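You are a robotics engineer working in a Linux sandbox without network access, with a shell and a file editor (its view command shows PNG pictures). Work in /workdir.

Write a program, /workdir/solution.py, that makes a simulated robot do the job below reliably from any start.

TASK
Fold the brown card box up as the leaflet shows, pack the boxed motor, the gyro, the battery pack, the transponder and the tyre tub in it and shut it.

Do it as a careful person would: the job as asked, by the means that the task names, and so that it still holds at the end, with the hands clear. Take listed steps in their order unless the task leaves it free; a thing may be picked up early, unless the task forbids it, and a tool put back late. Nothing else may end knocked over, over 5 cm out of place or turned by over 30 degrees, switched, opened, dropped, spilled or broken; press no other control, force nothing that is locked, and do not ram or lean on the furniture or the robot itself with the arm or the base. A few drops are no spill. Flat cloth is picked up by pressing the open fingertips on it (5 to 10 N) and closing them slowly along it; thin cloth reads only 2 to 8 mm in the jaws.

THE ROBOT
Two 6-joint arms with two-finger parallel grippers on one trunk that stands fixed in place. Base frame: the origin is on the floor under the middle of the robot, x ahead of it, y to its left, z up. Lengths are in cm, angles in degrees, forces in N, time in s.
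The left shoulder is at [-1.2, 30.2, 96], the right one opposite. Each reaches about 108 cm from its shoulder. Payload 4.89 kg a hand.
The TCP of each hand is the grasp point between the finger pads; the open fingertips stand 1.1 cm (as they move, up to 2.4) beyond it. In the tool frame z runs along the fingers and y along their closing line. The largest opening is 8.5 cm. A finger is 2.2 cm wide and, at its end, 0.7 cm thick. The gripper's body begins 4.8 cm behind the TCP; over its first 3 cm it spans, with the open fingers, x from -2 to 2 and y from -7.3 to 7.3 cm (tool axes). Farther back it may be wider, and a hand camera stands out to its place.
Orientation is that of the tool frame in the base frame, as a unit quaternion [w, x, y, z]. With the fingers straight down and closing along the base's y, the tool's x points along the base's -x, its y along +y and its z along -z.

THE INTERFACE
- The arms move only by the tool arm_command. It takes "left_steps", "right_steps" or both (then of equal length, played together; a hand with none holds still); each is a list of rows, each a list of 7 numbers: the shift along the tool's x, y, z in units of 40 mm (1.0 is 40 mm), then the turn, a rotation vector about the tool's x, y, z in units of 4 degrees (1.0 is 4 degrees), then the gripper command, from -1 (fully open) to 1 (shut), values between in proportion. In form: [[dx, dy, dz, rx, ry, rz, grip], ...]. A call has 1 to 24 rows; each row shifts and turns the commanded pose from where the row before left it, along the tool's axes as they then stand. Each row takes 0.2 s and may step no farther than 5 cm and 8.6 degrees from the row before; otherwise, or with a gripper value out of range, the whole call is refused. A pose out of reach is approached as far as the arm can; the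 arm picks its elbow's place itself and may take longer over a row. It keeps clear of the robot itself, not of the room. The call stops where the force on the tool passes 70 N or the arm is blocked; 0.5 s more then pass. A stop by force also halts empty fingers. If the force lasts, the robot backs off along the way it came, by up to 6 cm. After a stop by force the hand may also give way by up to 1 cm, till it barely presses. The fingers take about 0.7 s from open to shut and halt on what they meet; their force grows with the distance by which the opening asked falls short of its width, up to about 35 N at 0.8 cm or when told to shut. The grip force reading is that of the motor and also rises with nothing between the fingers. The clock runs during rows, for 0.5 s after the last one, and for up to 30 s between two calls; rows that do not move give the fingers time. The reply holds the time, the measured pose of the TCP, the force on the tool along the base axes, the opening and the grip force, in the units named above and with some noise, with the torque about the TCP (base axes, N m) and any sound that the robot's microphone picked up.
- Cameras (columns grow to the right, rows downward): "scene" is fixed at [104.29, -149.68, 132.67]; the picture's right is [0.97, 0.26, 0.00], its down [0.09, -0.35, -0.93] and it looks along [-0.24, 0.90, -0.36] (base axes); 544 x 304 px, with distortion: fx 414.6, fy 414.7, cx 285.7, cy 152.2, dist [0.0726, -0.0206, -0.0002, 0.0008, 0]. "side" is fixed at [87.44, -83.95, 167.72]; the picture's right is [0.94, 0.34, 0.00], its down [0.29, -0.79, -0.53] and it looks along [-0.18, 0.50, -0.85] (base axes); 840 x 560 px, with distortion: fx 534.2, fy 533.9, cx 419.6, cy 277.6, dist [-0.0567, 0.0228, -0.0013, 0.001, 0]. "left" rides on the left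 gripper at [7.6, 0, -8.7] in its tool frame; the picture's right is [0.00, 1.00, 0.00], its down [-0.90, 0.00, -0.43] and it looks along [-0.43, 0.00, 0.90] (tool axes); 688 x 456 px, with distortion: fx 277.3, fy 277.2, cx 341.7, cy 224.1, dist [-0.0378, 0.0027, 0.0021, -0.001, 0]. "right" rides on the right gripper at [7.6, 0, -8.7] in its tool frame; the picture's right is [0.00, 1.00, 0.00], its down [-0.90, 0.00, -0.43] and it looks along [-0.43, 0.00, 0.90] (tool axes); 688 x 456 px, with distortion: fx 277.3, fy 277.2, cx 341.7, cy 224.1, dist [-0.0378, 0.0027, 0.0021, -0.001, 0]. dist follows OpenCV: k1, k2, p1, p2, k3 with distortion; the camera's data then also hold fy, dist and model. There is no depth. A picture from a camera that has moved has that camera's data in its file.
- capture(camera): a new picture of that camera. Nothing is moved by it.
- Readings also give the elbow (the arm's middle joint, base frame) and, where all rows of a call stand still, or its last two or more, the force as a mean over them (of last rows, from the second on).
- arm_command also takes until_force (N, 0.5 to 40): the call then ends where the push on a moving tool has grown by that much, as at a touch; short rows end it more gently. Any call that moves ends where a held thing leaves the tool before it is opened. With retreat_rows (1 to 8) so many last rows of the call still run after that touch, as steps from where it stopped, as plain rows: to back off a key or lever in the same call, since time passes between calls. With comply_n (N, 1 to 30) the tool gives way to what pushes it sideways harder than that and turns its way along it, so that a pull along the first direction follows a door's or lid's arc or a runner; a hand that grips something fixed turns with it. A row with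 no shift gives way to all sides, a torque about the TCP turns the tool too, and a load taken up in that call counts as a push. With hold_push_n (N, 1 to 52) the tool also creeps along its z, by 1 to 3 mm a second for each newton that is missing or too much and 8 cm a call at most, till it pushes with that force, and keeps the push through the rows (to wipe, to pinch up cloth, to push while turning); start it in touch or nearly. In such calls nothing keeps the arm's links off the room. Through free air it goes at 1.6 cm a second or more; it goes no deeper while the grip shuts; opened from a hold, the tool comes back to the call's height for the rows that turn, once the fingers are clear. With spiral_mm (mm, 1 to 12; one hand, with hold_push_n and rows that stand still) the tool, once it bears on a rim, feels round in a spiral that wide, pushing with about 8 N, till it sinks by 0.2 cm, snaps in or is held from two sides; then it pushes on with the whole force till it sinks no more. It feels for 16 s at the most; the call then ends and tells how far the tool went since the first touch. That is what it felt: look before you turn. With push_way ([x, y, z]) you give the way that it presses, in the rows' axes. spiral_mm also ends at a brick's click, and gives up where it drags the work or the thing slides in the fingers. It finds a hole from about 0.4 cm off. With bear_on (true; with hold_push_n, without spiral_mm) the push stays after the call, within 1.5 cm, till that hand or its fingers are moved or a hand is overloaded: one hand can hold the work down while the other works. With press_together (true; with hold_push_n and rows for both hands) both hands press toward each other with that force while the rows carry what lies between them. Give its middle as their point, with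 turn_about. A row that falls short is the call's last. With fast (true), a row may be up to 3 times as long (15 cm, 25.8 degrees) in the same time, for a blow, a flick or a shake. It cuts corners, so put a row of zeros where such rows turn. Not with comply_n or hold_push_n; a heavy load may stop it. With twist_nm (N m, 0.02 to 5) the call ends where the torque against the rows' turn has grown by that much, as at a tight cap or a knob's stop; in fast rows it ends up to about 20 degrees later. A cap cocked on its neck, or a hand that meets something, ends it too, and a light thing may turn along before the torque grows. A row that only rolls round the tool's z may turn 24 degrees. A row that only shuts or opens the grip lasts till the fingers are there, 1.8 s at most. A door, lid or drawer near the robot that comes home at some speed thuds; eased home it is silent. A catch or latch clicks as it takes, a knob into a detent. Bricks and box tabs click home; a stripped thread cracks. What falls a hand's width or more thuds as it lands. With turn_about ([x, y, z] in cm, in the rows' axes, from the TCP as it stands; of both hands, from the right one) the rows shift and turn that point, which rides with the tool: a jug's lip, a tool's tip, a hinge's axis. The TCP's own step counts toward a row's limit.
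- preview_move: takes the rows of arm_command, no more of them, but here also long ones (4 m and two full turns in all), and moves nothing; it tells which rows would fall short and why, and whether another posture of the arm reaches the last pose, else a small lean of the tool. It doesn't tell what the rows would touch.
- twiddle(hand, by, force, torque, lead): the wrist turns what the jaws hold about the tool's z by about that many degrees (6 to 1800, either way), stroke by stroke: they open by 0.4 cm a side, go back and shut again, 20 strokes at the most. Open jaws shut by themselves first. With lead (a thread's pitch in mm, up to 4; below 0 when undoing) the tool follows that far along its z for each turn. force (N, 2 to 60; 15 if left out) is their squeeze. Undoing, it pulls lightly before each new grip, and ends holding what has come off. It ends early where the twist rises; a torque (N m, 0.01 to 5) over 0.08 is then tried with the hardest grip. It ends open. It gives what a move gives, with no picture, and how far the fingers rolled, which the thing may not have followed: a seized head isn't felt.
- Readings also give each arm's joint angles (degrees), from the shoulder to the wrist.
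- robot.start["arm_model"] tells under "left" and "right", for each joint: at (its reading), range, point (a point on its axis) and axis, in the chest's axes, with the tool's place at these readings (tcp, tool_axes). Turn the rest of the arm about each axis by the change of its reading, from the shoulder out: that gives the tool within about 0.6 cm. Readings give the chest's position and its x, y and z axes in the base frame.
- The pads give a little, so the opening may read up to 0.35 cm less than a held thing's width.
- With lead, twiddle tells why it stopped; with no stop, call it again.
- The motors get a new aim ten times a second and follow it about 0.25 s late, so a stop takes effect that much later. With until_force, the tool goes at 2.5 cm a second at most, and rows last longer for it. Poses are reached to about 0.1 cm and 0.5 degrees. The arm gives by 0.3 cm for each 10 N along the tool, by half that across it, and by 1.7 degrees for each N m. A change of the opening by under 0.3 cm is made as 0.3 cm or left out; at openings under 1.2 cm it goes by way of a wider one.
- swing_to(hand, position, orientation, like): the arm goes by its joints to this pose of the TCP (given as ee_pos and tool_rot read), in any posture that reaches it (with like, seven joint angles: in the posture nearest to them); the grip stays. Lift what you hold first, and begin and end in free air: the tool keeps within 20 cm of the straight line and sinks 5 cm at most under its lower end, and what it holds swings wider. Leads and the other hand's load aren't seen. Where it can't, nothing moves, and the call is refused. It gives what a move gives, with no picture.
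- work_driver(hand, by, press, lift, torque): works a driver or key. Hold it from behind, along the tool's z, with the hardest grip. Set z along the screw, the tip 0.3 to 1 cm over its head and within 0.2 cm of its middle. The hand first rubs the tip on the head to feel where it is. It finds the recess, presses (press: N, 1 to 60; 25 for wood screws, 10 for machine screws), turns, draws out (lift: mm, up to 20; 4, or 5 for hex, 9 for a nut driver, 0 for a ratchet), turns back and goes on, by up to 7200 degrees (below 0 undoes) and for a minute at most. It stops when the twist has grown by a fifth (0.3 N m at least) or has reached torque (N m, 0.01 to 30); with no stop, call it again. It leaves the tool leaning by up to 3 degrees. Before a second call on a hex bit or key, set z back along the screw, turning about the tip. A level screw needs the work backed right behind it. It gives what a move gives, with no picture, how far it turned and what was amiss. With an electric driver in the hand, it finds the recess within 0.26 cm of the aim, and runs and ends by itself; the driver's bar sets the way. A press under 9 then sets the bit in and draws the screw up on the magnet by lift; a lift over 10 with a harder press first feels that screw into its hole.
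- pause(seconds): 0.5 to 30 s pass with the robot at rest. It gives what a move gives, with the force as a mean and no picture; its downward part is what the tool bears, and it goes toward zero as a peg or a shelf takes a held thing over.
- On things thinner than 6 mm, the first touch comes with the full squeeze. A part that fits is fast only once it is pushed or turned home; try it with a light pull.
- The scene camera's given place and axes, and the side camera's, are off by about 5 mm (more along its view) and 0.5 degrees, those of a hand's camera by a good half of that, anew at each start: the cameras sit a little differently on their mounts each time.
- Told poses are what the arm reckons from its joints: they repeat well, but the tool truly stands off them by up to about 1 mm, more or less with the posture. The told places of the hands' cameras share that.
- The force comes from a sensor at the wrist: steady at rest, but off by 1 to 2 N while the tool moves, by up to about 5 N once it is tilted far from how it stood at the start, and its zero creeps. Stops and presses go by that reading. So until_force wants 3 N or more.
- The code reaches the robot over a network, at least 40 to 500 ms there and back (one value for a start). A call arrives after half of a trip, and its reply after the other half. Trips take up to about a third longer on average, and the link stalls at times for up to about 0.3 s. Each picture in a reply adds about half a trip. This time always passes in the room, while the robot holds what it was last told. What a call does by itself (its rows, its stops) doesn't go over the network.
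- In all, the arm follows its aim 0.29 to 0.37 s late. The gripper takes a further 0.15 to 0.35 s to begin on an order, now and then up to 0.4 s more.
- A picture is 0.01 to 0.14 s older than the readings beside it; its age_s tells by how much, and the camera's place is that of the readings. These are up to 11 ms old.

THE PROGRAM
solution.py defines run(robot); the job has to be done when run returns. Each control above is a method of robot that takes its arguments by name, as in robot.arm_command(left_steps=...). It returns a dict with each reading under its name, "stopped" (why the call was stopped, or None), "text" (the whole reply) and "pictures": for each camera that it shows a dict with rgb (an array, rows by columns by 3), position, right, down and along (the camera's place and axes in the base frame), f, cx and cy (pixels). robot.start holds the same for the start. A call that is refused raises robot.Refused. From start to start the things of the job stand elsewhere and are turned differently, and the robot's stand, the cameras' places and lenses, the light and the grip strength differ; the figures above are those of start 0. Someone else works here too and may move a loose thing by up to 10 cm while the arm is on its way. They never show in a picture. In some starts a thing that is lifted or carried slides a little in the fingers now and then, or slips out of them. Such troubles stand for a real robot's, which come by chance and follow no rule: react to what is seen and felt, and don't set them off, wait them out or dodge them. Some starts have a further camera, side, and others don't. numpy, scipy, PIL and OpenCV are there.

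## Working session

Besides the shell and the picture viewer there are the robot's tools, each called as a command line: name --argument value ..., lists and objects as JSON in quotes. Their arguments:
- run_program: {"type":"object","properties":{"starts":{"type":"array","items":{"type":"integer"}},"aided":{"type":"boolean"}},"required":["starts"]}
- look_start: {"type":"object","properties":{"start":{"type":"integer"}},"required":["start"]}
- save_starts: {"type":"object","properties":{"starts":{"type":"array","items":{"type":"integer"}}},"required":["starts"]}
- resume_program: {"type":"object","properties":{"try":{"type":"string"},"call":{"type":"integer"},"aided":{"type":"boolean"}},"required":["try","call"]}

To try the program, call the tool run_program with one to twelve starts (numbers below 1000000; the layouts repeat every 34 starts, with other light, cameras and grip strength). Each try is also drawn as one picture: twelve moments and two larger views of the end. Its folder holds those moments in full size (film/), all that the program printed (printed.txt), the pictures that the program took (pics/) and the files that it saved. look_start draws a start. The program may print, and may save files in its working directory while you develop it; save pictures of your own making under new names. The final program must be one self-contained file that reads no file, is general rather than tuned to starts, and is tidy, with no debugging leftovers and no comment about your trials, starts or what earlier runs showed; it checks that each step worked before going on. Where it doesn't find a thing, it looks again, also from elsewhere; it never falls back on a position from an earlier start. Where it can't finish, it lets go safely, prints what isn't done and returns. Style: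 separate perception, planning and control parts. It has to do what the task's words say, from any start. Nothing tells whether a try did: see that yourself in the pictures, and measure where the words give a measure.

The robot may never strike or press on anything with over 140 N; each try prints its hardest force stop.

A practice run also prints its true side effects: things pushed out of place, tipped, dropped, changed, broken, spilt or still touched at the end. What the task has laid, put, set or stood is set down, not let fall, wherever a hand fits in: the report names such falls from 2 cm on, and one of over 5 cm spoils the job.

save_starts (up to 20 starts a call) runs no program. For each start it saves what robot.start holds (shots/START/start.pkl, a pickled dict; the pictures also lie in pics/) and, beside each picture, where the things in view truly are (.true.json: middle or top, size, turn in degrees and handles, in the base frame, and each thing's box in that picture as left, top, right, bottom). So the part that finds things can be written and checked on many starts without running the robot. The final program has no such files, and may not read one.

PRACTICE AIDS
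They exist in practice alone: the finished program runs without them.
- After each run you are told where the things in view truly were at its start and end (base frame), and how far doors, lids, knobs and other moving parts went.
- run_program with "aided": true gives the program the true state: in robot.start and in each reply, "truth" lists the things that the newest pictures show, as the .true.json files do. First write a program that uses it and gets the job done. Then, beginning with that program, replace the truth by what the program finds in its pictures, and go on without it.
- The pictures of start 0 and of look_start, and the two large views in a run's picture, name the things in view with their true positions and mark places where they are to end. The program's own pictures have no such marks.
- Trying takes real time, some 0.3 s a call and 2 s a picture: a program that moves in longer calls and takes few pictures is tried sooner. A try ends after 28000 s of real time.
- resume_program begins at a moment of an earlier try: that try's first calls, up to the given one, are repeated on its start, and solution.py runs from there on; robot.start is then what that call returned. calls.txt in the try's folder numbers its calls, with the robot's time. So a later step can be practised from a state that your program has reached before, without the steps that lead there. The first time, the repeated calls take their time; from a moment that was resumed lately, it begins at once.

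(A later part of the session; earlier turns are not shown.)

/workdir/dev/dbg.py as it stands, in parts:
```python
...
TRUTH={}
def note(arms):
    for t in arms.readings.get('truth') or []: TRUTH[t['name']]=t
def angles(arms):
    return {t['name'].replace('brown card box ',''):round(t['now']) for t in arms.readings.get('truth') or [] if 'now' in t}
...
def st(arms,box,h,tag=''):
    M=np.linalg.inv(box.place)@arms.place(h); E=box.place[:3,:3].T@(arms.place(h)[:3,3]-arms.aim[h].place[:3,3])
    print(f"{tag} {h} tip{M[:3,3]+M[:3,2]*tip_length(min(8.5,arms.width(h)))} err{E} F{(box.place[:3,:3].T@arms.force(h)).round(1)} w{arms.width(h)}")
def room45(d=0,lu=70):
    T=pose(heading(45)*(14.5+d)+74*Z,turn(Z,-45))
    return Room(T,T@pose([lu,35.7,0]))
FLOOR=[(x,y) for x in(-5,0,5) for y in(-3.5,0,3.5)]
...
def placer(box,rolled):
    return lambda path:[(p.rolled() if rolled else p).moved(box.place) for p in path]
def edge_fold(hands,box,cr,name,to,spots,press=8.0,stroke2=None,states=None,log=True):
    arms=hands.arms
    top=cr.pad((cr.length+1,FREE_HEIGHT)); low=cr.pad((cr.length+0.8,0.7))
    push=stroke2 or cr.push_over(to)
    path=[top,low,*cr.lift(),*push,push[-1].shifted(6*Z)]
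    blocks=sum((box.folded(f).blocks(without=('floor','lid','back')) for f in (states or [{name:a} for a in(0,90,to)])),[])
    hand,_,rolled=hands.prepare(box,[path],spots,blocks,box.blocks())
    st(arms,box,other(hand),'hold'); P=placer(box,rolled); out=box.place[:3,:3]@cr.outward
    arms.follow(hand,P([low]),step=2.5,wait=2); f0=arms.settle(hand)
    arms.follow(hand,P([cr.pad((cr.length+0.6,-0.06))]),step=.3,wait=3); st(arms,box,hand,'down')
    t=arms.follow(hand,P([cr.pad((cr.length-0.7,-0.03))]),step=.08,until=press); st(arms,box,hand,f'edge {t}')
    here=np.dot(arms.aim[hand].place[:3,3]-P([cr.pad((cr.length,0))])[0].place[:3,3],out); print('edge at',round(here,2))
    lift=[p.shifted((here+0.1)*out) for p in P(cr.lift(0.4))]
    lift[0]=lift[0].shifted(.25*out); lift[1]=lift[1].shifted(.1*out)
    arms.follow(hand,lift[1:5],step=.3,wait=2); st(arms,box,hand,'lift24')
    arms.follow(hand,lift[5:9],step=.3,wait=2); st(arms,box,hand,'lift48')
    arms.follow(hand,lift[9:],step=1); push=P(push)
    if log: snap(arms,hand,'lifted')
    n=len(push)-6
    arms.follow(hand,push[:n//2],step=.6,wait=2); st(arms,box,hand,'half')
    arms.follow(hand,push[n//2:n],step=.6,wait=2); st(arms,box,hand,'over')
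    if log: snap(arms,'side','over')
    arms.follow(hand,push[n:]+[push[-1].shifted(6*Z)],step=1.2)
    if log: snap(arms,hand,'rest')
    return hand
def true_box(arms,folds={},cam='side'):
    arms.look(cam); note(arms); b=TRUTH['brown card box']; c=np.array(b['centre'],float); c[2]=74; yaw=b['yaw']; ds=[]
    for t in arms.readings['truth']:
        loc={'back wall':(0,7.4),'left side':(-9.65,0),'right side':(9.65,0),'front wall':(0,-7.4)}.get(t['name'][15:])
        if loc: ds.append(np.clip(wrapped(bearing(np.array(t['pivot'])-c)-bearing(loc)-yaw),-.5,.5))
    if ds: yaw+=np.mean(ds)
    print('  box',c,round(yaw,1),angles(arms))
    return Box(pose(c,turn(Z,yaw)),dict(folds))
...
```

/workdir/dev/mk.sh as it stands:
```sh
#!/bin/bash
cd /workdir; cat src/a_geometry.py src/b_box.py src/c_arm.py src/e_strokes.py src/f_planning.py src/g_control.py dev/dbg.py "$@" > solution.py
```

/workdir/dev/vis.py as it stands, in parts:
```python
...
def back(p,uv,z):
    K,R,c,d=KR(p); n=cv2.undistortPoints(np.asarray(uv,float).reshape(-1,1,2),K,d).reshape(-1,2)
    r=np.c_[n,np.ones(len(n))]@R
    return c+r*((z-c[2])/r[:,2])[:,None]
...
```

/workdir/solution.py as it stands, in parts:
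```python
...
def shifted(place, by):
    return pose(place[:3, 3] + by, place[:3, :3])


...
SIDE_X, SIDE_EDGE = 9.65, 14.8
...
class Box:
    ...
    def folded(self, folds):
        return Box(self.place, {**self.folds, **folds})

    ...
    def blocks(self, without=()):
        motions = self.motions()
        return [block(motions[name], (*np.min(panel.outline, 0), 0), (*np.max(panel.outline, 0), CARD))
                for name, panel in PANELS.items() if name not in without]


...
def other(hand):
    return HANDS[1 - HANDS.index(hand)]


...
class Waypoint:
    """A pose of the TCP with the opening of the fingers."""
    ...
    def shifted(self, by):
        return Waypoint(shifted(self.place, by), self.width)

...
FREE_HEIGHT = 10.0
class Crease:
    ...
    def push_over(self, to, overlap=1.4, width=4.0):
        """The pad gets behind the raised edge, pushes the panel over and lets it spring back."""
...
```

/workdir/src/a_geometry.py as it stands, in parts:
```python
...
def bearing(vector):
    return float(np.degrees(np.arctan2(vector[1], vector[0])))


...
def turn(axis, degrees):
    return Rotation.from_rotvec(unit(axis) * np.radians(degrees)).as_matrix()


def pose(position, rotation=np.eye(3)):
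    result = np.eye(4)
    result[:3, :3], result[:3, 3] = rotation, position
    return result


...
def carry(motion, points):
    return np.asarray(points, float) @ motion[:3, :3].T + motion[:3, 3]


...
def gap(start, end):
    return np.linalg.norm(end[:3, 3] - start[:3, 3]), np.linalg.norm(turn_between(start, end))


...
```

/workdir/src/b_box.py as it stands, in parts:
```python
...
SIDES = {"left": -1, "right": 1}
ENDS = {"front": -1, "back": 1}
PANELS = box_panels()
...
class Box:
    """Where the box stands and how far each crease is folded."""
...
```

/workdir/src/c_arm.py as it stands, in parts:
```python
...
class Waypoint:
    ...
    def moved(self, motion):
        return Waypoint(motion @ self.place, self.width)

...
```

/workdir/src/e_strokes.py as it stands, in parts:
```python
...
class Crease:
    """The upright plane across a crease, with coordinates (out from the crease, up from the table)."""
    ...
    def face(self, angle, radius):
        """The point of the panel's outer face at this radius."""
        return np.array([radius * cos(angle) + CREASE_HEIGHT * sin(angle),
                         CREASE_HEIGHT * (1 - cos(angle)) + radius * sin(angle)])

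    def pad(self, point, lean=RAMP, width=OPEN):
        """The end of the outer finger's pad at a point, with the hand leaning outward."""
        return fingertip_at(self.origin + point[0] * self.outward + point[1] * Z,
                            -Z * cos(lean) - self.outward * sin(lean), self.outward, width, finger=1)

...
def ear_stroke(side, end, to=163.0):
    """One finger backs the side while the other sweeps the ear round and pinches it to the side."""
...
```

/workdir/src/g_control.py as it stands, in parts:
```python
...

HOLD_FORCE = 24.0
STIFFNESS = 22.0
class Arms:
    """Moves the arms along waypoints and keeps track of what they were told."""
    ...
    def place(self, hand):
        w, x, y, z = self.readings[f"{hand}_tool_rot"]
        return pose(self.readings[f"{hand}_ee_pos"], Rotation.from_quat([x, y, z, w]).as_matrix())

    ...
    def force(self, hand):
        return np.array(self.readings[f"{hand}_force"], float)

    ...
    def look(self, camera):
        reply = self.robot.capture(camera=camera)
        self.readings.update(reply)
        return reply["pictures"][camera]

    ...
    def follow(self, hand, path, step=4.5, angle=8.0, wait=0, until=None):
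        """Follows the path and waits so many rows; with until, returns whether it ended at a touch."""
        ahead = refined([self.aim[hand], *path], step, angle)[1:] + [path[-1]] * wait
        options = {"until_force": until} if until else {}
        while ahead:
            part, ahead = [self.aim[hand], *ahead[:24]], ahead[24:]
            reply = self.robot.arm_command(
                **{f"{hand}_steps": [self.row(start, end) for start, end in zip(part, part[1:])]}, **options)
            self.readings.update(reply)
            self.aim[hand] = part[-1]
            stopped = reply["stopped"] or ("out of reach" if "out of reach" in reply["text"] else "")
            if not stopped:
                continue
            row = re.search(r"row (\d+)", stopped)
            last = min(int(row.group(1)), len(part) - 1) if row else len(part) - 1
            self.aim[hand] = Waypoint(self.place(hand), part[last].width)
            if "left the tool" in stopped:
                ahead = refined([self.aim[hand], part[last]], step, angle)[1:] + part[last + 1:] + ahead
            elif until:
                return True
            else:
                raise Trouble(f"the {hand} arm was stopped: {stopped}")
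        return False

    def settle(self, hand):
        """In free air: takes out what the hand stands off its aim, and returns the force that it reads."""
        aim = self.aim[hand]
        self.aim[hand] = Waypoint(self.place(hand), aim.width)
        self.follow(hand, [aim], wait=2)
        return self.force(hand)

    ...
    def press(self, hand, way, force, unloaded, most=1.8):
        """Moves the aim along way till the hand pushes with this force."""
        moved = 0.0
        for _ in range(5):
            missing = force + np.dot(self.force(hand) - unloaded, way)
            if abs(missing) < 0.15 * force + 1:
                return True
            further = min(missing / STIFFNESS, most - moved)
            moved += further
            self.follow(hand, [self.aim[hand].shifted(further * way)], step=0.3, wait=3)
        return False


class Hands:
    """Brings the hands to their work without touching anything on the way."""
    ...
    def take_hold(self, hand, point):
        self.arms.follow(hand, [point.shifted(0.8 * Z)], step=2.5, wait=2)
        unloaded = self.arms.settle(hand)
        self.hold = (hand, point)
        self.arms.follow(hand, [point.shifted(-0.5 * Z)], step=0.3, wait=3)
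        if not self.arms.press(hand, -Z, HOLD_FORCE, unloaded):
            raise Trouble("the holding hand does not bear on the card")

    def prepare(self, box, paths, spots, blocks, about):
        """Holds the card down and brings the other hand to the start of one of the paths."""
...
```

resume_program --try "020_start0" --call 37 --aided true

```text
start 0: the program ran to its end; ended at 193 s after 49 calls; force stops 0; side effects: parcel is still touched; parcel good tag was dropped, not set down; picture: runs/021_start0/film.png
truly, at the start (base frame, cm): brown card box middle [80.3, -33.7, 74.1], turned 41.0 degrees; boxed motor middle [106.7, -54.8, 75.2], turned 19.0 degrees; brown card box inside top [80.2, -33.6, 74.3], turned 41.0 degrees; gyro middle [102.7, -35.6, 75.0], turned 107.0 degrees; battery pack middle [97.3, -52.7, 75.2], turned 117.0 degrees; transponder middle [43.2, 2.0, 75.0], turned 131.0 degrees; tyre tub middle [45.0, -9.5, 75.1], turned 168.0 degrees; brown card box lid flap middle [61.7, -12.1, 74.1], turned to 0.0 degrees (shut 90.0, open 0.0); brown card box lid middle [67.6, -19.0, 74.1], turned to 0.0 degrees (shut 90.0, open 0.0); brown card box right lid wing middle [75.9, -11.5, 74.1], turned to 0.0 degrees (shut 90.0, open 0.0); brown card box left lid wing middle [59.0, -26.0, 74.1], turned to 0.0 degrees (shut 90.0, open 0.0); card box leaflet middle [89.8, -9.1, 88.5], turned -45.0 degrees; brown card box back wall middle [73.8, -26.1, 74.1], turned to -0.0 degrees (shut 90.0, open 0.0); brown card box left back ear middle [64.6, -34.1, 74.1], turned to 0.0 degrees (shut 90.0, open 0.0); brown card box right back ear middle [83.1, -18.2, 74.1], turned to 0.0 degrees (shut 90.0, open 0.0); brown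 card box left side middle [71.0, -41.7, 74.1], turned to 0.0 degrees (shut 90.0, open 0.0)
truly, at the end (base frame, cm): brown card box middle [63.0, -23.5, 74.1], turned 41.0 degrees; boxed motor middle [106.7, -54.8, 75.2], turned 19.0 degrees; brown card box inside top [62.9, -23.3, 74.3], turned 41.0 degrees; gyro middle [102.7, -35.6, 75.0], turned 107.0 degrees; battery pack middle [97.3, -52.7, 75.2], turned 117.0 degrees; transponder middle [56.2, 20.2, 75.0], turned 134.0 degrees; tyre tub middle [61.4, 10.1, 75.1], turned 166.0 degrees; brown card box back wall middle [56.5, -15.9, 74.1], turned to 0.0 degrees (shut 90.0, open 0.0); brown card box right side middle [72.3, -15.5, 74.2], turned to 0.7 degrees (shut 90.0, open 0.0); brown card box right back ear middle [65.7, -8.0, 74.2], turned to 0.3 degrees (shut 90.0, open 0.0); brown card box left back ear middle [47.3, -24.0, 74.4], turned to 0.1 degrees (shut 90.0, open 0.0); brown card box left side middle [53.8, -31.5, 74.4], turned to 5.7 degrees (shut 90.0, open 0.0); brown card box lid middle [50.3, -8.8, 74.1], turned to -0.0 degrees (shut 90.0, open 0.0); brown card box front wall middle [69.6, -31.0, 74.2], turned to 0.3 degrees (shut 90.0, open 0.0); brown card box right front ear middle [78.8, -23.0, 74.2], turned to 0.2 degrees (shut 90.0, open 0.0); brown card box right lid wing middle [58.5, -1.3, 74.2], turned to 0.9 degrees (shut 90.0, open 0.0)
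truly, parts that move: brown card box lid flap turns from 90 (shut) to 0 (open) degrees: 0 at the start, 0 to 0 on the way, 0 at the end; brown card box lid turns from 90 (shut) to 0 (open) degrees: 0 at the start, 0 to 0 on the way, -0 at the end; brown card box right lid wing turns from 90 (shut) to 0 (open) degrees: 0 at the start, 0 to 0.9 on the way, 0.9 at the end; brown card box left lid wing turns from 90 (shut) to 0 (open) degrees: 0 at the start, 0 to 0.6 on the way, 0.5 at the end; brown card box back wall turns from 90 (shut) to 0 (open) degrees: -0 at the start, -0 to 1.3 on the way, 0 at the end; brown card box left back ear turns from 90 (shut) to 0 (open) degrees: 0 at the start, 0 to 0.3 on the way, 0.1 at the end; brown card box right back ear turns from 90 (shut) to 0 (open) degrees: 0 at the start, 0 to 0.3 on the way, 0.3 at the end; brown card box left side turns from 90 (shut) to 0 (open) degrees: 0 at the start, 0 to 22.6 on the way, 5.7 at the end
1
edge at -0.26
lift24 right tip[-9.8  -0.    2.37] err[-0.13 -0.   -0.02] F[-6.1 -0.5 -1.5] w8.51
lift48 right tip[-8.73  0.01  4.01] err[-0.17  0.01 -0.01] F[-7.3 -0.7 -1.4] w8.58
  >> lifted {'left side': 6, 'right side': 1, 'left front ear': 0, 'left back ear': 0, 'back wall': 0, 'right back ear': 0, 'front wall': 0, 'right front ear': 0, 'wall top': 0} [63.6, -23.0, 74.1] 42.0 0
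half right tip[-7.15 -0.    3.88] err[ 0.09 -0.   -0.  ] F[ 0.1 -0.1 -0.4] w8.51
over right tip[-4.89 -0.08  2.92] err[-0.   -0.08  0.03] F[0.3 0.  0.3] w4.0
  >> over {'right side': 1, 'left side': 6, 'back wall': 0, 'right back ear': 0, 'front wall': 0, 'left front ear': 0, 'left back ear': 0, 'right front ear': 0, 'wall top': 0} [63.6, -23.1, 74.1] 42.0 0
  >> rest {'right side': 1, 'back wall': 0, 'right back ear': 0, 'front wall': 0, 'left side': 6, 'right front ear': 0, 'wall top': 0, 'left front ear': 0, 'left back ear': 0} [63.6, -23.1, 74.1] 42.0 0
  box [ 63.6 -23.1  74. ] 41.6 {'right side': 1, 'back wall': 0, 'right back ear': 0, 'front wall': 0, 'left side': 6, 'right front ear': 0, 'wall top': 0, 'left front ear': 0, 'left back ear': 0}
hold left tip[0.01 3.51 0.99] err[-0.    0.04  1.15] F[-0.3  5.2 19.9] w0.0
down right tip[11.26 -0.02  0.55] err[ 0.07 -0.01  0.16] F[ 0.3 -0.7  4.9] w8.51
edge True right tip[10.41 -0.01  0.52] err[0. 0. 0.] F[ 0.2 -0.6  3.6] w8.51
edge at -0.18
lift24 right tip[ 9.81 -0.06  2.14] err[ 0.08 -0.06 -0.24] F[-0.3 -0.2 -0.1] w8.48
lift48 right tip[ 8.67 -0.07  3.79] err[ 0.05 -0.07 -0.22] F[-0.1 -0.1 -0.2] w8.48
  >> lifted {'right side': 1, 'back wall': 0, 'right back ear': 0, 'right front ear': 0, 'left back ear': 0, 'left side': 6, 'lid': 0, 'front wall': 0, 'wall top': 0} [63.3, -23.3, 74.1] 41.0 0
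half right tip[ 7.3  -0.01  3.71] err[ 0.08 -0.01 -0.16] F[-0.2 -0.4 -0.2] w8.48
over right tip[ 4.92 -0.1   2.72] err[ 0.07 -0.09 -0.17] F[-0.4 -0.2  0.5] w3.97
  >> over {'back wall': 0, 'right side': 1, 'front wall': 0, 'right front ear': 0, 'right back ear': 0, 'left back ear': 0, 'left side': 6, 'lid': 0, 'wall top': 0} [63.0, -23.5, 74.1] 41.0 0
  >> rest {'back wall': 0, 'right side': 1, 'right back ear': 0, 'left back ear': 0, 'left side': 6, 'lid': 0, 'front wall': 0, 'right front ear': 0, 'right lid wing': 1} [63.0, -23.5, 74.1] 41.0 0
  box [ 63.  -23.5  74. ] 41.0 {'back wall': 0, 'right side': 1, 'right back ear': 0, 'left back ear': 0, 'left side': 6, 'lid': 0, 'front wall': 0, 'right front ear': 0, 'right lid wing': 1}
```

```bash
cd /workdir; head -12 runs/021_start0/printed.txt | cut -c1-250
```

```text
  box [ 62.8 -23.7  74. ] 41.9 {'back wall': 0, 'left side': 0, 'front wall': 0, 'left back ear': 0, 'wall top': 0, 'right side': 0, 'left front ear': 0, 'right back ear': 0, 'inner wall': 0}
hold left tip[ 5.   -0.04  0.79] err[ 0.02 -0.03  1.08] F[-1.3  6.4 19.2] w0.0
down right tip[-11.23  -0.03   0.34] err[-0.06 -0.03 -0.05] F[0.1 0.1 0.2] w8.51
edge True right tip[-10.32  -0.04   0.3 ] err[0. 0. 0.] F[-0.5 -0.2  0. ] w8.51
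edge at -0.26
lift24 right tip[-9.8  -0.    2.37] err[-0.13 -0.   -0.02] F[-6.1 -0.5 -1.5] w8.51
lift48 right tip[-8.73  0.01  4.01] err[-0.17  0.01 -0.01] F[-7.3 -0.7 -1.4] w8.58
  >> lifted {'left side': 6, 'right side': 1, 'left front ear': 0, 'left back ear': 0, 'back wall': 0, 'right back ear': 0, 'front wall': 0, 'right front ear': 0, 'wall top': 0} [63.6, -23.0, 74.1] 42.0 0
half right tip[-7.15 -0.    3.88] err[ 0.09 -0.   -0.  ] F[ 0.1 -0.1 -0.4] w8.51
over right tip[-4.89 -0.08  2.92] err[-0.   -0.08  0.03] F[0.3 0.  0.3] w4.0
  >> over {'right side': 1, 'left side': 6, 'back wall': 0, 'right back ear': 0, 'front wall': 0, 'left front ear': 0, 'left back ear': 0, 'right front ear': 0, 'wall top': 0} [63.6, -23.1, 74.1] 42.0 0
  >> rest {'right side': 1, 'back wall': 0, 'right back ear': 0, 'front wall': 0, 'left side': 6, 'right front ear': 0, 'wall top': 0, 'left front ear': 0, 'left back ear': 0} [63.6, -23.1, 74.1] 42.0 0
```

View /workdir/runs/021_start0/film.png

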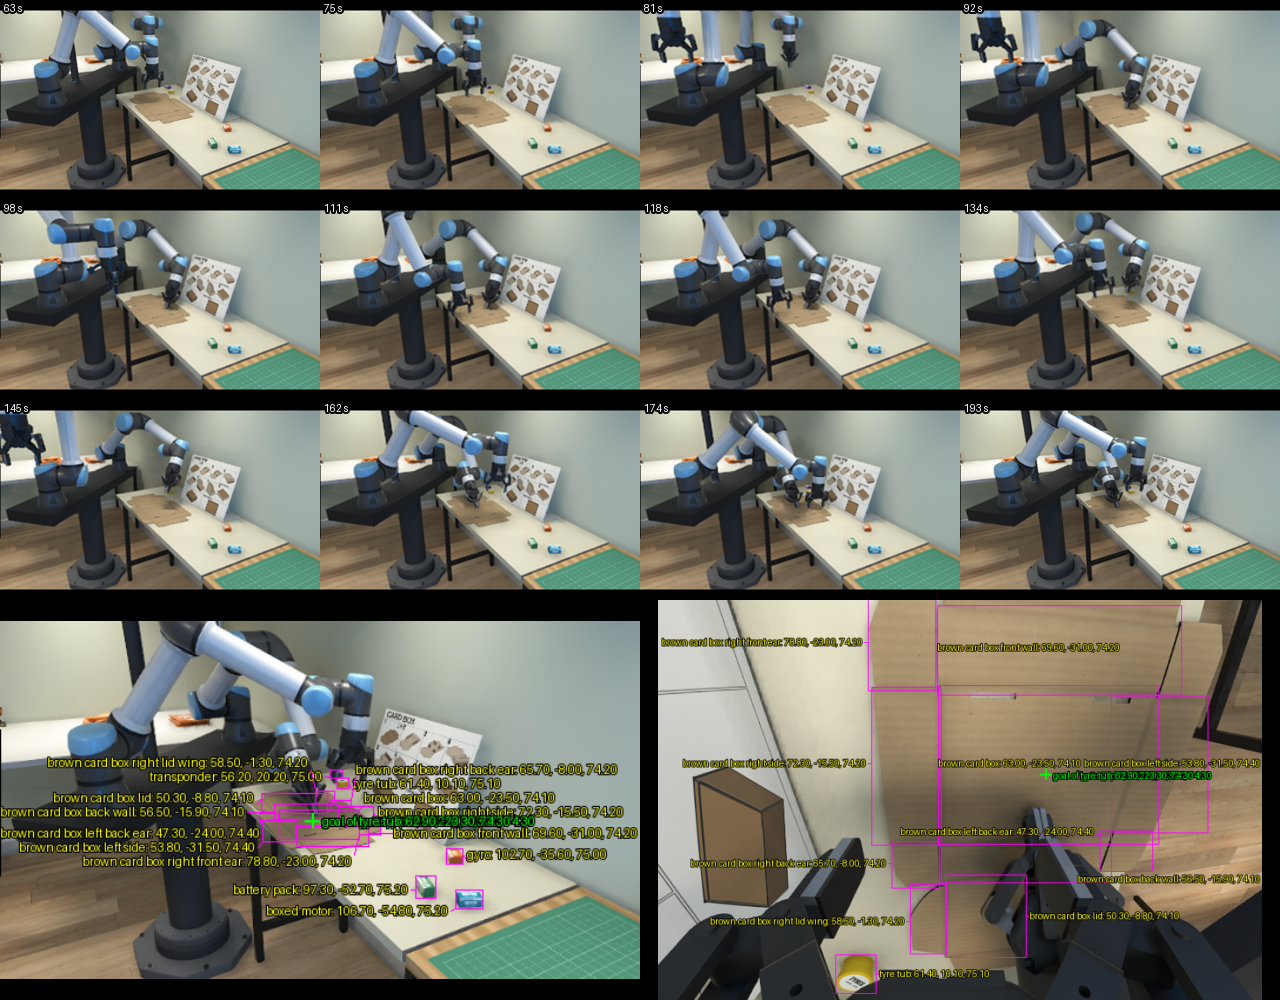

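```bash
cd /workdir; sed -n 37,62p runs/021_start0/calls.txt | tr '\n' ';'; ls runs/021_start0/film runs/021_start0/pics | grep png | tr '\n' ' '
```

```text
37 73.8 s arm_command;38 75.0 s arm_command;39 75.1 s capture;40 81.3 s arm_command;41 84.6 s arm_command;42 86.6 s arm_command;43 87.9 s arm_command;44 90.2 s arm_command;45 92.2 s arm_command;46 97.7 s arm_command;47 102.3 s arm_command;48 104.2 s arm_command;49 105.5 s arm_command;50 107.5 s arm_command;51 111.2 s arm_command;52 114.2 s arm_command;53 117.0 s arm_command;54 118.5 s arm_command;55 118.6 s capture;56 123.6 s arm_command;57 126.9 s arm_command;58 127.0 s capture;59 130.4 s arm_command;60 130.5 s capture;61 130.6 s capture;62 133.0 s arm_command;00_63s.png 01_75s.png 02_81s.png 03_92s.png 04_98s.png 05_111s.png 06_118s.png 07_134s.png 08_145s.png 09_162s.png 10_174s.png 11_193s.png 054_side.png 077_right.png 081_side.png 083_right.png 084_side.png 108_right.png 112_side.png 114_right.png 115_side.png 
```

```bash
cd /workdir; cat >> dev/dbg.py <<'E'
def sn(arms,box,*names,cam='side'):
    arms.look(cam); note(arms); b=TRUTH['brown card box']; a=angles(arms)
    print('     >>',[a.get(n) for n in names],'shift',carry(np.linalg.inv(box.place),b['centre']),round(b['yaw']-bearing(box.place[:3,0]),1),b['tilt'])
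E
cat > dev/e6.py <<'E'
def run(robot):
    arms=Arms(robot); room=room45(); hands=Hands(arms,room); note(arms)
    box=Box(pose([62.8,-23.7,74],turn(Z,41.9)),{}); p=PANELS['left']; cr=Crease(p.hinge,p.outward,5.15); h='right'
    rolled=gap(cr.pad((5,0)).moved(box.place).place,arms.place(h))[1]>90; P=placer(box,rolled)
    for r in(5.1,4.9,4.7,4.5):
        arms.follow(h,P([cr.pad((r,0))]),step=.1,wait=2); st(arms,box,h,r); st(arms,box,'left'); sn(arms,box,'left side')
    for a in(6,12,18,24,30,36,42,48):
        arms.follow(h,P([cr.pad(cr.face(a,4.5))]),step=.3,wait=2); st(arms,box,h,a); st(arms,box,'left'); sn(arms,box,'left side')
E
dev/mk.sh dev/e6.py
```

```text
(no output)
```

resume_program --try "021_start0" --call 50 --aided true

```text
start 0: the program ran to its end; ended at 129 s after 24 calls; force stops 0; side effects: parcel is still touched; parcel left side is still touched; parcel good tag was dropped, not set down; picture: runs/022_start0/film.png
truly, at the start (base frame, cm): brown card box middle [80.3, -33.7, 74.1], turned 41.0 degrees; boxed motor middle [106.7, -54.8, 75.2], turned 19.0 degrees; brown card box inside top [80.2, -33.6, 74.3], turned 41.0 degrees; gyro middle [102.7, -35.6, 75.0], turned 107.0 degrees; battery pack middle [97.3, -52.7, 75.2], turned 117.0 degrees; transponder middle [43.2, 2.0, 75.0], turned 131.0 degrees; tyre tub middle [45.0, -9.5, 75.1], turned 168.0 degrees; brown card box lid flap middle [61.7, -12.1, 74.1], turned to 0.0 degrees (shut 90.0, open 0.0); brown card box lid middle [67.6, -19.0, 74.1], turned to 0.0 degrees (shut 90.0, open 0.0); brown card box right lid wing middle [75.9, -11.5, 74.1], turned to 0.0 degrees (shut 90.0, open 0.0); brown card box left lid wing middle [59.0, -26.0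, 74.1], turned to 0.0 degrees (shut 90.0, open 0.0); card box leaflet middle [89.8, -9.1, 88.5], turned -45.0 degrees; brown card box back wall middle [73.8, -26.1, 74.1], turned to -0.0 degrees (shut 90.0, open 0.0); brown card box left back ear middle [64.6, -34.1, 74.1], turned to 0.0 degrees (shut 90.0, open 0.0); brown card box right back ear middle [83.1, -18.2, 74.1], turned to 0.0 degrees (shut 90.0, open 0.0); brown card box left side middle [71.0, -41.7, 74.1], turned to 0.0 degrees (shut 90.0, open 0.0)
truly, at the end (base frame, cm): brown card box middle [63.1, -23.6, 74.1], turned 42.0 degrees; boxed motor middle [106.7, -54.8, 75.2], turned 19.0 degrees; brown card box inside top [63.0, -23.4, 74.3], turned 42.0 degrees; gyro middle [102.7, -35.6, 75.0], turned 107.0 degrees; battery pack middle [97.3, -52.7, 75.2], turned 117.0 degrees; transponder middle [56.2, 20.2, 75.0], turned 134.0 degrees; tyre tub middle [61.4, 10.1, 75.1], turned 166.0 degrees; brown card box left side middle [54.5, -31.2, 75.9], turned to 43.5 degrees (shut 90.0, open 0.0); brown card box right side middle [72.2, -15.4, 74.2], turned to 0.5 degrees (shut 90.0, open 0.0); brown card box left back ear middle [47.9, -23.8, 75.9], turned to 0.3 degrees (shut 90.0, open 0.0); brown card box left front ear middle [61.2, -38.7, 75.9], turned to 0.3 degrees (shut 90.0, open 0.0); brown card box right back ear middle [65.6, -8.0, 74.2], turned to 0.3 degrees (shut 90.0, open 0.0); brown card box back wall middle [56.5, -16.1, 74.1], turned to 0.1 degrees (shut 90.0, open 0.0); brown card box front wall middle [69.8, -31.0, 74.2], turned to 0.1 degrees (shut 90.0, open 0.0); brown card box right front ear middle [78.9, -22.9, 74.2], turned to 0.3 degrees (shut 90.0, open 0.0); brown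 card box wall top middle [71.7, -33.2, 74.2], turned to 0.0 degrees (shut 90.0, open 0.0)
truly, parts that move: brown card box lid flap turns from 90 (shut) to 0 (open) degrees: 0 at the start, 0 to 0 on the way, 0 at the end; brown card box lid turns from 90 (shut) to 0 (open) degrees: 0 at the start, 0 to 0 on the way, 0 at the end; brown card box right lid wing turns from 90 (shut) to 0 (open) degrees: 0 at the start, 0 to 0.3 on the way, 0.3 at the end; brown card box left lid wing turns from 90 (shut) to 0 (open) degrees: 0 at the start, 0 to 0.6 on the way, 0.6 at the end; brown card box back wall turns from 90 (shut) to 0 (open) degrees: -0 at the start, -0 to 0.1 on the way, 0.1 at the end; brown card box left back ear turns from 90 (shut) to 0 (open) degrees: 0 at the start, 0 to 0.3 on the way, 0.3 at the end; brown card box right back ear turns from 90 (shut) to 0 (open) degrees: 0 at the start, 0 to 0.3 on the way, 0.3 at the end; brown card box left side turns from 90 (shut) to 0 (open) degrees: 0 at the start, 0 to 43.5 on the way, 43.5 at the end
5.1 right tip[-10.55  -0.06   0.43] err[-0.02 -0.06 -0.02] F[-0.1 -0.   0. ] w8.51
 left tip[ 5.02 -0.04  0.79] err[-0.01 -0.01  0.  ] F[ 0.2  6.  19.1] w0.0
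     >> [0] shift [ 0.07 -0.07  0.1 ] 0.1 0
4.9 right tip[-10.35  -0.02   0.41] err[-0.02 -0.02 -0.04] F[-2.5 -0.1  0.8] w8.51
 left tip[ 5.02 -0.04  0.79] err[-0.01 -0.01  0.  ] F[ 0.4  5.5 19.2] w0.0
     >> [0] shift [ 0.07 -0.07  0.1 ] 0.1 0
4.7 right tip[-10.29  -0.05   0.39] err[-0.15 -0.05 -0.06] F[-8.2 -0.7 -0.3] w8.51
 left tip[ 5.05 -0.06  0.79] err[ 0.03 -0.03  0.  ] F[ 1.7  5.  18.9] w0.0
     >> [0] shift [ 0.07 -0.07  0.1 ] 0.1 0
4.5 right tip[-10.19  -0.05   0.37] err[-0.26 -0.05 -0.08] F[-9.5 -0.4  0.5] w8.58
 left tip[ 5.17 -0.11  0.79] err[ 0.15 -0.08  0.  ] F[ 2.9  4.1 18.4] w0.0
     >> [0] shift [ 0.22 -0.06  0.1 ] 0.1 0
6 right tip[-10.13  -0.06   0.82] err[-0.21 -0.06 -0.1 ] F[-8.9  0.1 -1.1] w8.58
 left tip[ 5.21 -0.11  0.79] err[ 0.18 -0.08  0.  ] F[ 3.6  3.7 18.4] w0.0
     >> [5] shift [ 0.29 -0.13  0.1 ] 0.1 0
12 right tip[-10.06  -0.05   1.24] err[-0.2  -0.05 -0.14] F[-9.6  0.1 -1.7] w8.58
 left tip[ 5.24 -0.12  0.79] err[ 0.2  -0.09  0.  ] F[ 4.   3.8 18. ] w0.0
     >> [10] shift [ 0.29 -0.13  0.1 ] 0.1 0
18 right tip[-9.94 -0.02  1.69] err[-0.18 -0.03 -0.15] F[-8.6 -1.4 -1.9] w8.58
 left tip[ 5.29 -0.11  0.78] err[ 0.25 -0.08 -0.01] F[ 4.3  3.7 18.1] w0.0
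     >> [15] shift [ 0.29 -0.13  0.1 ] 0.1 0
24 right tip[-9.8  -0.02  2.13] err[-0.2  -0.02 -0.16] F[-8.6 -0.1 -1.1] w8.58
 left tip[ 5.29 -0.11  0.78] err[ 0.25 -0.08 -0.01] F[ 4.6  3.8 18.2] w0.0
     >> [20] shift [ 0.29 -0.13  0.1 ] 0.1 0
30 right tip[-9.57 -0.03  2.61] err[-0.16 -0.03 -0.11] F[-8.8 -0.5 -0.5] w8.58
 left tip[ 5.29 -0.12  0.78] err[ 0.26 -0.09 -0.01] F[ 4.6  3.6 18.1] w0.0
     >> [26] shift [ 0.29 -0.13  0.1 ] 0.1 0
36 right tip[-9.36 -0.02  3.03] err[-0.19 -0.02 -0.09] F[-9.2 -0.9  0.4] w8.58
 left tip[ 5.29 -0.12  0.78] err[ 0.26 -0.09 -0.01] F[ 4.8  3.4 18.1] w0.0
     >> [32] shift [ 0.29 -0.13  0.1 ] 0.1 0
42 right tip[-9.09 -0.    3.44] err[-0.21 -0.   -0.05] F[-9.   0.5  1.8] w8.58
 left tip[ 5.31 -0.12  0.78] err[ 0.27 -0.08 -0.01] F[ 5.   3.5 18. ] w0.0
     >> [37] shift [ 0.29 -0.13  0.1 ] 0.1 0
48 right tip[-8.73 -0.05  3.88] err[-0.17 -0.05  0.04] F[-8.8 -0.5  2.5] w8.58
 left tip[ 5.31 -0.12  0.78] err[ 0.27 -0.08 -0.01] F[ 4.9  3.  18.1] w0.0
     >> [43] shift [ 0.29 -0.13  0.1 ] 0.1 0
```

```bash
cd /workdir; cat runs/022_start0/printed.txt | cut -c1-150 | head -24
```

```text
5.1 right tip[-10.55  -0.06   0.43] err[-0.02 -0.06 -0.02] F[-0.1 -0.   0. ] w8.51
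 left tip[ 5.02 -0.04  0.79] err[-0.01 -0.01  0.  ] F[ 0.2  6.  19.1] w0.0
     >> [0] shift [ 0.07 -0.07  0.1 ] 0.1 0
4.9 right tip[-10.35  -0.02   0.41] err[-0.02 -0.02 -0.04] F[-2.5 -0.1  0.8] w8.51
 left tip[ 5.02 -0.04  0.79] err[-0.01 -0.01  0.  ] F[ 0.4  5.5 19.2] w0.0
     >> [0] shift [ 0.07 -0.07  0.1 ] 0.1 0
4.7 right tip[-10.29  -0.05   0.39] err[-0.15 -0.05 -0.06] F[-8.2 -0.7 -0.3] w8.51
 left tip[ 5.05 -0.06  0.79] err[ 0.03 -0.03  0.  ] F[ 1.7  5.  18.9] w0.0
     >> [0] shift [ 0.07 -0.07  0.1 ] 0.1 0
4.5 right tip[-10.19  -0.05   0.37] err[-0.26 -0.05 -0.08] F[-9.5 -0.4  0.5] w8.58
 left tip[ 5.17 -0.11  0.79] err[ 0.15 -0.08  0.  ] F[ 2.9  4.1 18.4] w0.0
     >> [0] shift [ 0.22 -0.06  0.1 ] 0.1 0
6 right tip[-10.13  -0.06   0.82] err[-0.21 -0.06 -0.1 ] F[-8.9  0.1 -1.1] w8.58
 left tip[ 5.21 -0.11  0.79] err[ 0.18 -0.08  0.  ] F[ 3.6  3.7 18.4] w0.0
     >> [5] shift [ 0.29 -0.13  0.1 ] 0.1 0
12 right tip[-10.06  -0.05   1.24] err[-0.2  -0.05 -0.14] F[-9.6  0.1 -1.7] w8.58
 left tip[ 5.24 -0.12  0.79] err[ 0.2  -0.09  0.  ] F[ 4.   3.8 18. ] w0.0
     >> [10] shift [ 0.29 -0.13  0.1 ] 0.1 0
18 right tip[-9.94 -0.02  1.69] err[-0.18 -0.03 -0.15] F[-8.6 -1.4 -1.9] w8.58
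 left tip[ 5.29 -0.11  0.78] err[ 0.25 -0.08 -0.01] F[ 4.3  3.7 18.1] w0.0
     >> [15] shift [ 0.29 -0.13  0.1 ] 0.1 0
24 right tip[-9.8  -0.02  2.13] err[-0.2  -0.02 -0.16] F[-8.6 -0.1 -1.1] w8.58
 left tip[ 5.29 -0.11  0.78] err[ 0.25 -0.08 -0.01] F[ 4.6  3.8 18.2] w0.0
     >> [20] shift [ 0.29 -0.13  0.1 ] 0.1 0
```

```bash
cd /workdir; cat > dev/e6.py <<'E'
def run(robot):
    arms=Arms(robot); box=Box(pose([62.8,-23.7,74],turn(Z,41.9)),{})
    st(arms,box,'left'); st(arms,box,'right'); sn(arms,box,'left side'); arms.look('left'); arms.look('right'); arms.look('scene')
E
dev/mk.sh dev/e6.py
```

```text
(no output)
```

resume_program --try "021_start0" --call 53 --aided true

```text
start 0: the program ran to its end; ended at 118 s after 4 calls; force stops 0; side effects: parcel is still touched; parcel left side is still touched; parcel good tag was dropped, not set down; picture: runs/023_start0/film.png
truly, at the start (base frame, cm): brown card box middle [80.3, -33.7, 74.1], turned 41.0 degrees; boxed motor middle [106.7, -54.8, 75.2], turned 19.0 degrees; brown card box inside top [80.2, -33.6, 74.3], turned 41.0 degrees; gyro middle [102.7, -35.6, 75.0], turned 107.0 degrees; battery pack middle [97.3, -52.7, 75.2], turned 117.0 degrees; transponder middle [43.2, 2.0, 75.0], turned 131.0 degrees; tyre tub middle [45.0, -9.5, 75.1], turned 168.0 degrees; brown card box lid flap middle [61.7, -12.1, 74.1], turned to 0.0 degrees (shut 90.0, open 0.0); brown card box lid middle [67.6, -19.0, 74.1], turned to 0.0 degrees (shut 90.0, open 0.0); brown card box right lid wing middle [75.9, -11.5, 74.1], turned to 0.0 degrees (shut 90.0, open 0.0); brown card box left lid wing middle [59.0, -26.0, 74.1], turned to 0.0 degrees (shut 90.0, open 0.0); card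 box leaflet middle [89.8, -9.1, 88.5], turned -45.0 degrees; brown card box back wall middle [73.8, -26.1, 74.1], turned to -0.0 degrees (shut 90.0, open 0.0); brown card box left back ear middle [64.6, -34.1, 74.1], turned to 0.0 degrees (shut 90.0, open 0.0); brown card box right back ear middle [83.1, -18.2, 74.1], turned to 0.0 degrees (shut 90.0, open 0.0); brown card box left side middle [71.0, -41.7, 74.1], turned to 0.0 degrees (shut 90.0, open 0.0)
truly, at the end (base frame, cm): brown card box middle [63.7, -23.0, 74.9], turned 42.0 degrees; boxed motor middle [106.7, -54.8, 75.2], turned 19.0 degrees; brown card box inside top [63.6, -22.8, 75.0], turned 42.0 degrees; gyro middle [102.7, -35.6, 75.0], turned 107.0 degrees; battery pack middle [97.3, -52.7, 75.2], turned 117.0 degrees; tyre tub middle [61.4, 10.1, 75.1], turned 166.0 degrees; brown card box left side middle [54.8, -30.9, 76.8], turned to 22.9 degrees (shut 90.0, open 0.0); brown card box right side middle [72.8, -14.8, 74.2], turned to 4.3 degrees (shut 90.0, open 0.0); brown card box left back ear middle [48.2, -23.5, 76.8], turned to 0.3 degrees (shut 90.0, open 0.0); brown card box left front ear middle [61.5, -38.3, 76.8], turned to 0.3 degrees (shut 90.0, open 0.0); brown card box back wall middle [57.0, -15.5, 74.9], turned to 1.3 degrees (shut 90.0, open 0.0); brown card box right back ear middle [66.2, -7.4, 74.2], turned to 0.3 degrees (shut 90.0, open 0.0); brown card box front wall middle [70.3, -30.4, 74.9], turned to 0.1 degrees (shut 90.0, open 0.0); brown card box right front ear middle [79.4, -22.3, 74.2], turned to 0.3 degrees (shut 90.0, open 0.0); brown card box wall top middle [72.3, -32.6, 74.9], turned to 0.0 degrees (shut 90.0, open 0.0); brown card box inner wall middle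 [74.1, -34.7, 74.9], turned to 0.0 degrees (shut 90.0, open 0.0)
truly, parts that move: brown card box lid flap turns from 90 (shut) to 0 (open) degrees: 0 at the start, 0 to 0 on the way, 0 at the end; brown card box lid turns from 90 (shut) to 0 (open) degrees: 0 at the start, 0 to 0 on the way, 0 at the end; brown card box right lid wing turns from 90 (shut) to 0 (open) degrees: 0 at the start, 0 to 0 on the way, 0 at the end; brown card box left lid wing turns from 90 (shut) to 0 (open) degrees: 0 at the start, 0 to 0 on the way, 0 at the end; brown card box back wall turns from 90 (shut) to 0 (open) degrees: -0 at the start, -0 to 1.3 on the way, 1.3 at the end; brown card box left back ear turns from 90 (shut) to 0 (open) degrees: 0 at the start, 0 to 0.3 on the way, 0.3 at the end; brown card box right back ear turns from 90 (shut) to 0 (open) degrees: 0 at the start, 0 to 0.3 on the way, 0.3 at the end; brown card box left side turns from 90 (shut) to 0 (open) degrees: 0 at the start, 0 to 22.9 on the way, 22.9 at the end
 left tip[ 5.35 -0.08  1.16] err[0. 0. 0.] F[6.1 1.7 6.6] w0.0
 right tip[-8.75  0.01  4.01] err[0. 0. 0.] F[-7.3 -0.7 -1.4] w8.58
     >> [23] shift [ 1.14 -0.08  0.9 ] 0.1 4
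```

```bash
cd /workdir
python3 - <<'E'
s=open('src/g_control.py').read()
s=s.replace('''            if "left the tool" in stopped:
''','''            self.take_up_aim(other(hand))
            if "left the tool" in stopped:
''')
s=s.replace('''    def settle(self''','''    def take_up_aim(self, hand):
        """A stop makes both hands forget their aims; this gives the bystander its aim and its push back."""
        aim, self.aim[hand] = self.aim[hand], Waypoint(self.place(hand), self.aim[hand].width)
        if gap(aim.place, self.place(hand))[0] > 0.25:
            self.follow(hand, [aim], step=0.6, wait=1)

    def settle(self''')
s=s.replace("HOLD_FORCE = 24.0","HOLD_FORCE = 30.0")
s=s.replace("abs(missing) < 0.15 * force + 1","abs(missing) < 0.08 * force + 1")
s=s.replace("[point.shifted(-0.5 * Z)], step=0.3, wait=3)","[point.shifted(-0.9 * Z)], step=0.4, wait=3)")
open('src/g_control.py','w').write(s)
s=open('dev/dbg.py').read()
a=s.index("def edge_fold"); b=s.index("def true_box")
s=s[:a]+'''def blocks_of(box,states): return sum((box.folded(f).blocks(without=('floor','lid','back')) for f in states),[])
def edge_fold(hands,box,cr,name,to,spots,press=9.0,stroke2=None,states=None,watch=()):
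    arms=hands.arms
    top=cr.pad((cr.length+1,FREE_HEIGHT)); low=cr.pad((cr.length+0.8,0.7))
    push=stroke2 or cr.push_over(to)
    path=[top,low,*cr.lift(),*push,push[-1].shifted(6*Z)]
    hand,_,rolled=hands.prepare(box,[path],spots,blocks_of(box,states or [{name:a} for a in(0,90,to)]),box.blocks())
    st(arms,box,other(hand),name+' hold'); P=placer(box,rolled); out=box.place[:3,:3]@cr.outward
    arms.follow(hand,P([low]),step=2.5,wait=2); f0=arms.settle(hand)
    arms.follow(hand,P([cr.pad((cr.length+0.5,-0.04))]),step=.3,wait=3); fz=(arms.force(hand)-f0)[2]
    arms.follow(hand,P([cr.pad((cr.length-0.1,-0.04+max(0,fz-2)/30))]),step=.15,wait=3)
    ok=arms.press(hand,-out,press,f0,most=1.0); st(arms,box,hand,f'edge {ok} fz{fz:.1f}')
    f=np.dot(arms.force(hand)-f0,out)
    e=np.dot(arms.aim[hand].place[:3,3]-P([cr.pad((cr.length,0))])[0].place[:3,3],out)+f/24; print('edge off',round(e,2))
    S=lambda path:[p.shifted(e*out) for p in P(path)]
    lift=S(cr.lift(0.5)); lift[1]=S([cr.pad(cr.face(6,cr.length-press/24))])[0]
    arms.follow(hand,lift[1:9],step=.3,wait=2); st(arms,box,hand,'lift')
    arms.follow(hand,lift[9:],step=1); push=S(push)
    sn(arms,box,*watch,cam=hand)
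    n=len(push)-6
    arms.follow(hand,push[:n],step=.6,wait=2); st(arms,box,hand,'over')
    sn(arms,box,*watch)
    arms.follow(hand,push[n:]+[push[-1].shifted(6*Z)],step=1.2)
    sn(arms,box,*watch,cam=hand)
    return hand
'''+s[b:]
s=s.replace("print('  box',c,round(yaw,1),angles(arms))","print('  box',c,round(yaw,1),{k:v for k,v in angles(arms).items() if abs(v)>1})")
open('dev/dbg.py','w').write(s)
E
cat > dev/e5.py <<'E'
def run(robot):
    arms=Arms(robot); room=room45(); hands=Hands(arms,room); note(arms)
    box=true_box(arms)
    for side in('left','right'):
        p=PANELS[side]
        edge_fold(hands,box,Crease(p.hinge,p.outward,SIDE_EDGE-SIDE_X),side,140,FLOOR,watch=[side+' side',side+' front ear',side+' back ear'])
        box=true_box(arms,{**box.folds,side:76})
E
dev/mk.sh dev/e5.py
```

```text
(no output)
```

resume_program --try "021_start0" --call 38 --aided true

```text
start 0: the program ran to its end; ended at 190 s after 49 calls; force stops 0; side effects: parcel is still touched; parcel good tag was dropped, not set down; picture: runs/024_start0/film.png
truly, at the start (base frame, cm): brown card box middle [80.3, -33.7, 74.1], turned 41.0 degrees; boxed motor middle [106.7, -54.8, 75.2], turned 19.0 degrees; brown card box inside top [80.2, -33.6, 74.3], turned 41.0 degrees; gyro middle [102.7, -35.6, 75.0], turned 107.0 degrees; battery pack middle [97.3, -52.7, 75.2], turned 117.0 degrees; transponder middle [43.2, 2.0, 75.0], turned 131.0 degrees; tyre tub middle [45.0, -9.5, 75.1], turned 168.0 degrees; brown card box lid flap middle [61.7, -12.1, 74.1], turned to 0.0 degrees (shut 90.0, open 0.0); brown card box lid middle [67.6, -19.0, 74.1], turned to 0.0 degrees (shut 90.0, open 0.0); brown card box right lid wing middle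 [75.9, -11.5, 74.1], turned to 0.0 degrees (shut 90.0, open 0.0); brown card box left lid wing middle [59.0, -26.0, 74.1], turned to 0.0 degrees (shut 90.0, open 0.0); card box leaflet middle [89.8, -9.1, 88.5], turned -45.0 degrees; brown card box back wall middle [73.8, -26.1, 74.1], turned to -0.0 degrees (shut 90.0, open 0.0); brown card box left back ear middle [64.6, -34.1, 74.1], turned to 0.0 degrees (shut 90.0, open 0.0); brown card box right back ear middle [83.1, -18.2, 74.1], turned to 0.0 degrees (shut 90.0, open 0.0); brown card box left side middle [71.0, -41.7, 74.1], turned to 0.0 degrees (shut 90.0, open 0.0)
truly, at the end (base frame, cm): brown card box middle [62.9, -23.8, 74.1], turned 42.0 degrees; boxed motor middle [106.7, -54.8, 75.2], turned 19.0 degrees; brown card box inside top [62.8, -23.7, 74.3], turned 42.0 degrees; gyro middle [102.7, -35.6, 75.0], turned 107.0 degrees; battery pack middle [97.3, -52.7, 75.2], turned 117.0 degrees; transponder middle [56.2, 20.2, 75.0], turned 134.0 degrees; tyre tub middle [61.4, 10.1, 75.1], turned 166.0 degrees; brown card box back wall middle [56.3, -16.3, 74.1], turned to 0.1 degrees (shut 90.0, open 0.0); brown card box right side middle [70.8, -16.8, 76.6], turned to 70.4 degrees (shut 90.0, open 0.0); brown card box left side middle [55.1, -30.8, 76.6], turned to 70.3 degrees (shut 90.0, open 0.0); brown card box left back ear middle [48.4, -23.4, 76.5], turned to -1.1 degrees (shut 90.0, open 0.0); brown card box right back ear middle [64.2, -9.3, 76.5], turned to -1.3 degrees (shut 90.0, open 0.0); brown card box right front ear middle [77.5, -24.2, 76.5], turned to -1.3 degrees (shut 90.0, open 0.0); brown card box lid middle [50.0, -9.3, 74.2], turned to -0.1 degrees (shut 90.0, open 0.0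); brown card box front wall middle [69.6, -31.2, 74.2], turned to -0.0 degrees (shut 90.0, open 0.0); brown card box left front ear middle [61.7, -38.3, 76.5], turned to -1.1 degrees (shut 90.0, open 0.0)
truly, parts that move: brown card box lid flap turns from 90 (shut) to 0 (open) degrees: 0 at the start, 0 to 0 on the way, 0 at the end; brown card box lid turns from 90 (shut) to 0 (open) degrees: 0 at the start, -0.1 to 0 on the way, -0.1 at the end; brown card box right lid wing turns from 90 (shut) to 0 (open) degrees: 0 at the start, 0 to 0.3 on the way, 0.3 at the end; brown card box left lid wing turns from 90 (shut) to 0 (open) degrees: 0 at the start, 0 to 0.6 on the way, 0.6 at the end; brown card box back wall turns from 90 (shut) to 0 (open) degrees: -0 at the start, -0 to 0.2 on the way, 0.1 at the end; brown card box left back ear turns from 90 (shut) to 0 (open) degrees: 0 at the start, -2.3 to 0.3 on the way, -1.1 at the end; brown card box right back ear turns from 90 (shut) to 0 (open) degrees: 0 at the start, -1.7 to 0.3 on the way, -1.3 at the end; brown card box left side turns from 90 (shut) to 0 (open) degrees: 0 at the start, 0 to 135.7 on the way, 70.3 at the end
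  box [ 62.8 -23.7  74. ] 41.9 {}
left hold left tip[ 5.03 -0.08  0.78] err[ 0.05 -0.05  1.47] F[-0.4  9.  27.1] w0.0
edge True fz0.2 right tip[-10.34  -0.07   0.32] err[-0.24 -0.08 -0.09] F[-7.  -0.5 -0.6] w8.51
edge off -0.17
lift right tip[-8.69 -0.1   3.95] err[-0.21 -0.11 -0.  ] F[-9.   0.5  3.1] w8.58
     >> [19, 0, 0] shift [ 0.15 -0.13  0.1 ] 0.1 0
over right tip[-4.76 -0.07  3.02] err[-0.04 -0.07  0.13] F[-3.3 -0.1  5. ] w4.03
     >> [136, -2, -2] shift [ 0.15 -0.13  0.1 ] 0.1 0
     >> [70, -1, -1] shift [ 0.15 -0.13  0.1 ] 0.1 0
  box [ 63.  -23.7  74. ] 42.0 {'left side': 70}
right hold left tip[-0.02  3.48  0.97] err[-0.04  0.01  1.61] F[ 1.4  7.1 29.3] w0.0
edge True fz3.0 right tip[10.38 -0.05  0.52] err[ 0.33 -0.05  0.08] F[10.2 -0.6  1.3] w8.58
edge off -0.11
lift right tip[ 8.84 -0.06  4.06] err[ 0.29 -0.06  0.11] F[ 7.8 -0.2  2.4] w8.58
     >> [18, 0, 0] shift [-0.14 -0.01  0.1 ] -0.0 0
over right tip[ 4.9  -0.01  3.02] err[ 0.11 -0.01  0.13] F[2.5 0.1 4.2] w4.06
     >> [135, -2, -2] shift [-0.14 -0.01  0.1 ] -0.0 0
     >> [70, -1, -1] shift [-0.14 -0.01  0.1 ] -0.0 0
  box [ 62.9 -23.8  74. ] 41.8 {'right side': 70, 'left side': 70}
```

```bash
cd /workdir; cat >> dev/dbg.py <<'E'
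def ear_fold(hands,box,side,end,marks=()):
    arms=hands.arms; n=f'{side} {end} ear'; path=ear_stroke(side,end)
    hand,_,rolled=hands.prepare(box,[path],FLOOR,blocks_of(box,[{side:88,n:a} for a in(0,90,130,163)]),box.blocks())
    path=placer(box,rolled)(path)
    arms.follow(hand,path[1:2],step=2.5); i=2
    for j in (*marks,19):
        arms.follow(hand,path[i:j],step=.5,angle=3,wait=3); i=j; st(arms,box,hand,f'{n} {j}'); sn(arms,box,side+' side',n,cam=hand)
    arms.follow(hand,path[19:],step=1.5,angle=6); sn(arms,box,side+' side',n,cam=hand)
def resume_hold(hands,hand):
    arms=hands.arms; arms.aim[hand].width=0.; hands.hold=(hand,arms.aim[hand]); arms.aim[hand]=arms.aim[hand].shifted(-1.5*Z)
E
cat > dev/e5.py <<'E'
def run(robot):
    arms=Arms(robot); room=room45(); hands=Hands(arms,room); note(arms); resume_hold(hands,'left')
    box=true_box(arms,{'left':70,'right':70})
    for end in ENDS:
        for side in SIDES:
            ear_fold(hands,box,side,end,marks=(7,11,15) if (side,end)==('left','front') else ())
            box=box.folded({f'{side} {end} ear':88})
    true_box(arms)
E
dev/mk.sh dev/e5.py; tail -4 runs/024_start0/calls.txt
```

```text
84 186.0 s capture
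85 189.4 s arm_command
86 189.5 s capture
87 189.6 s capture
```

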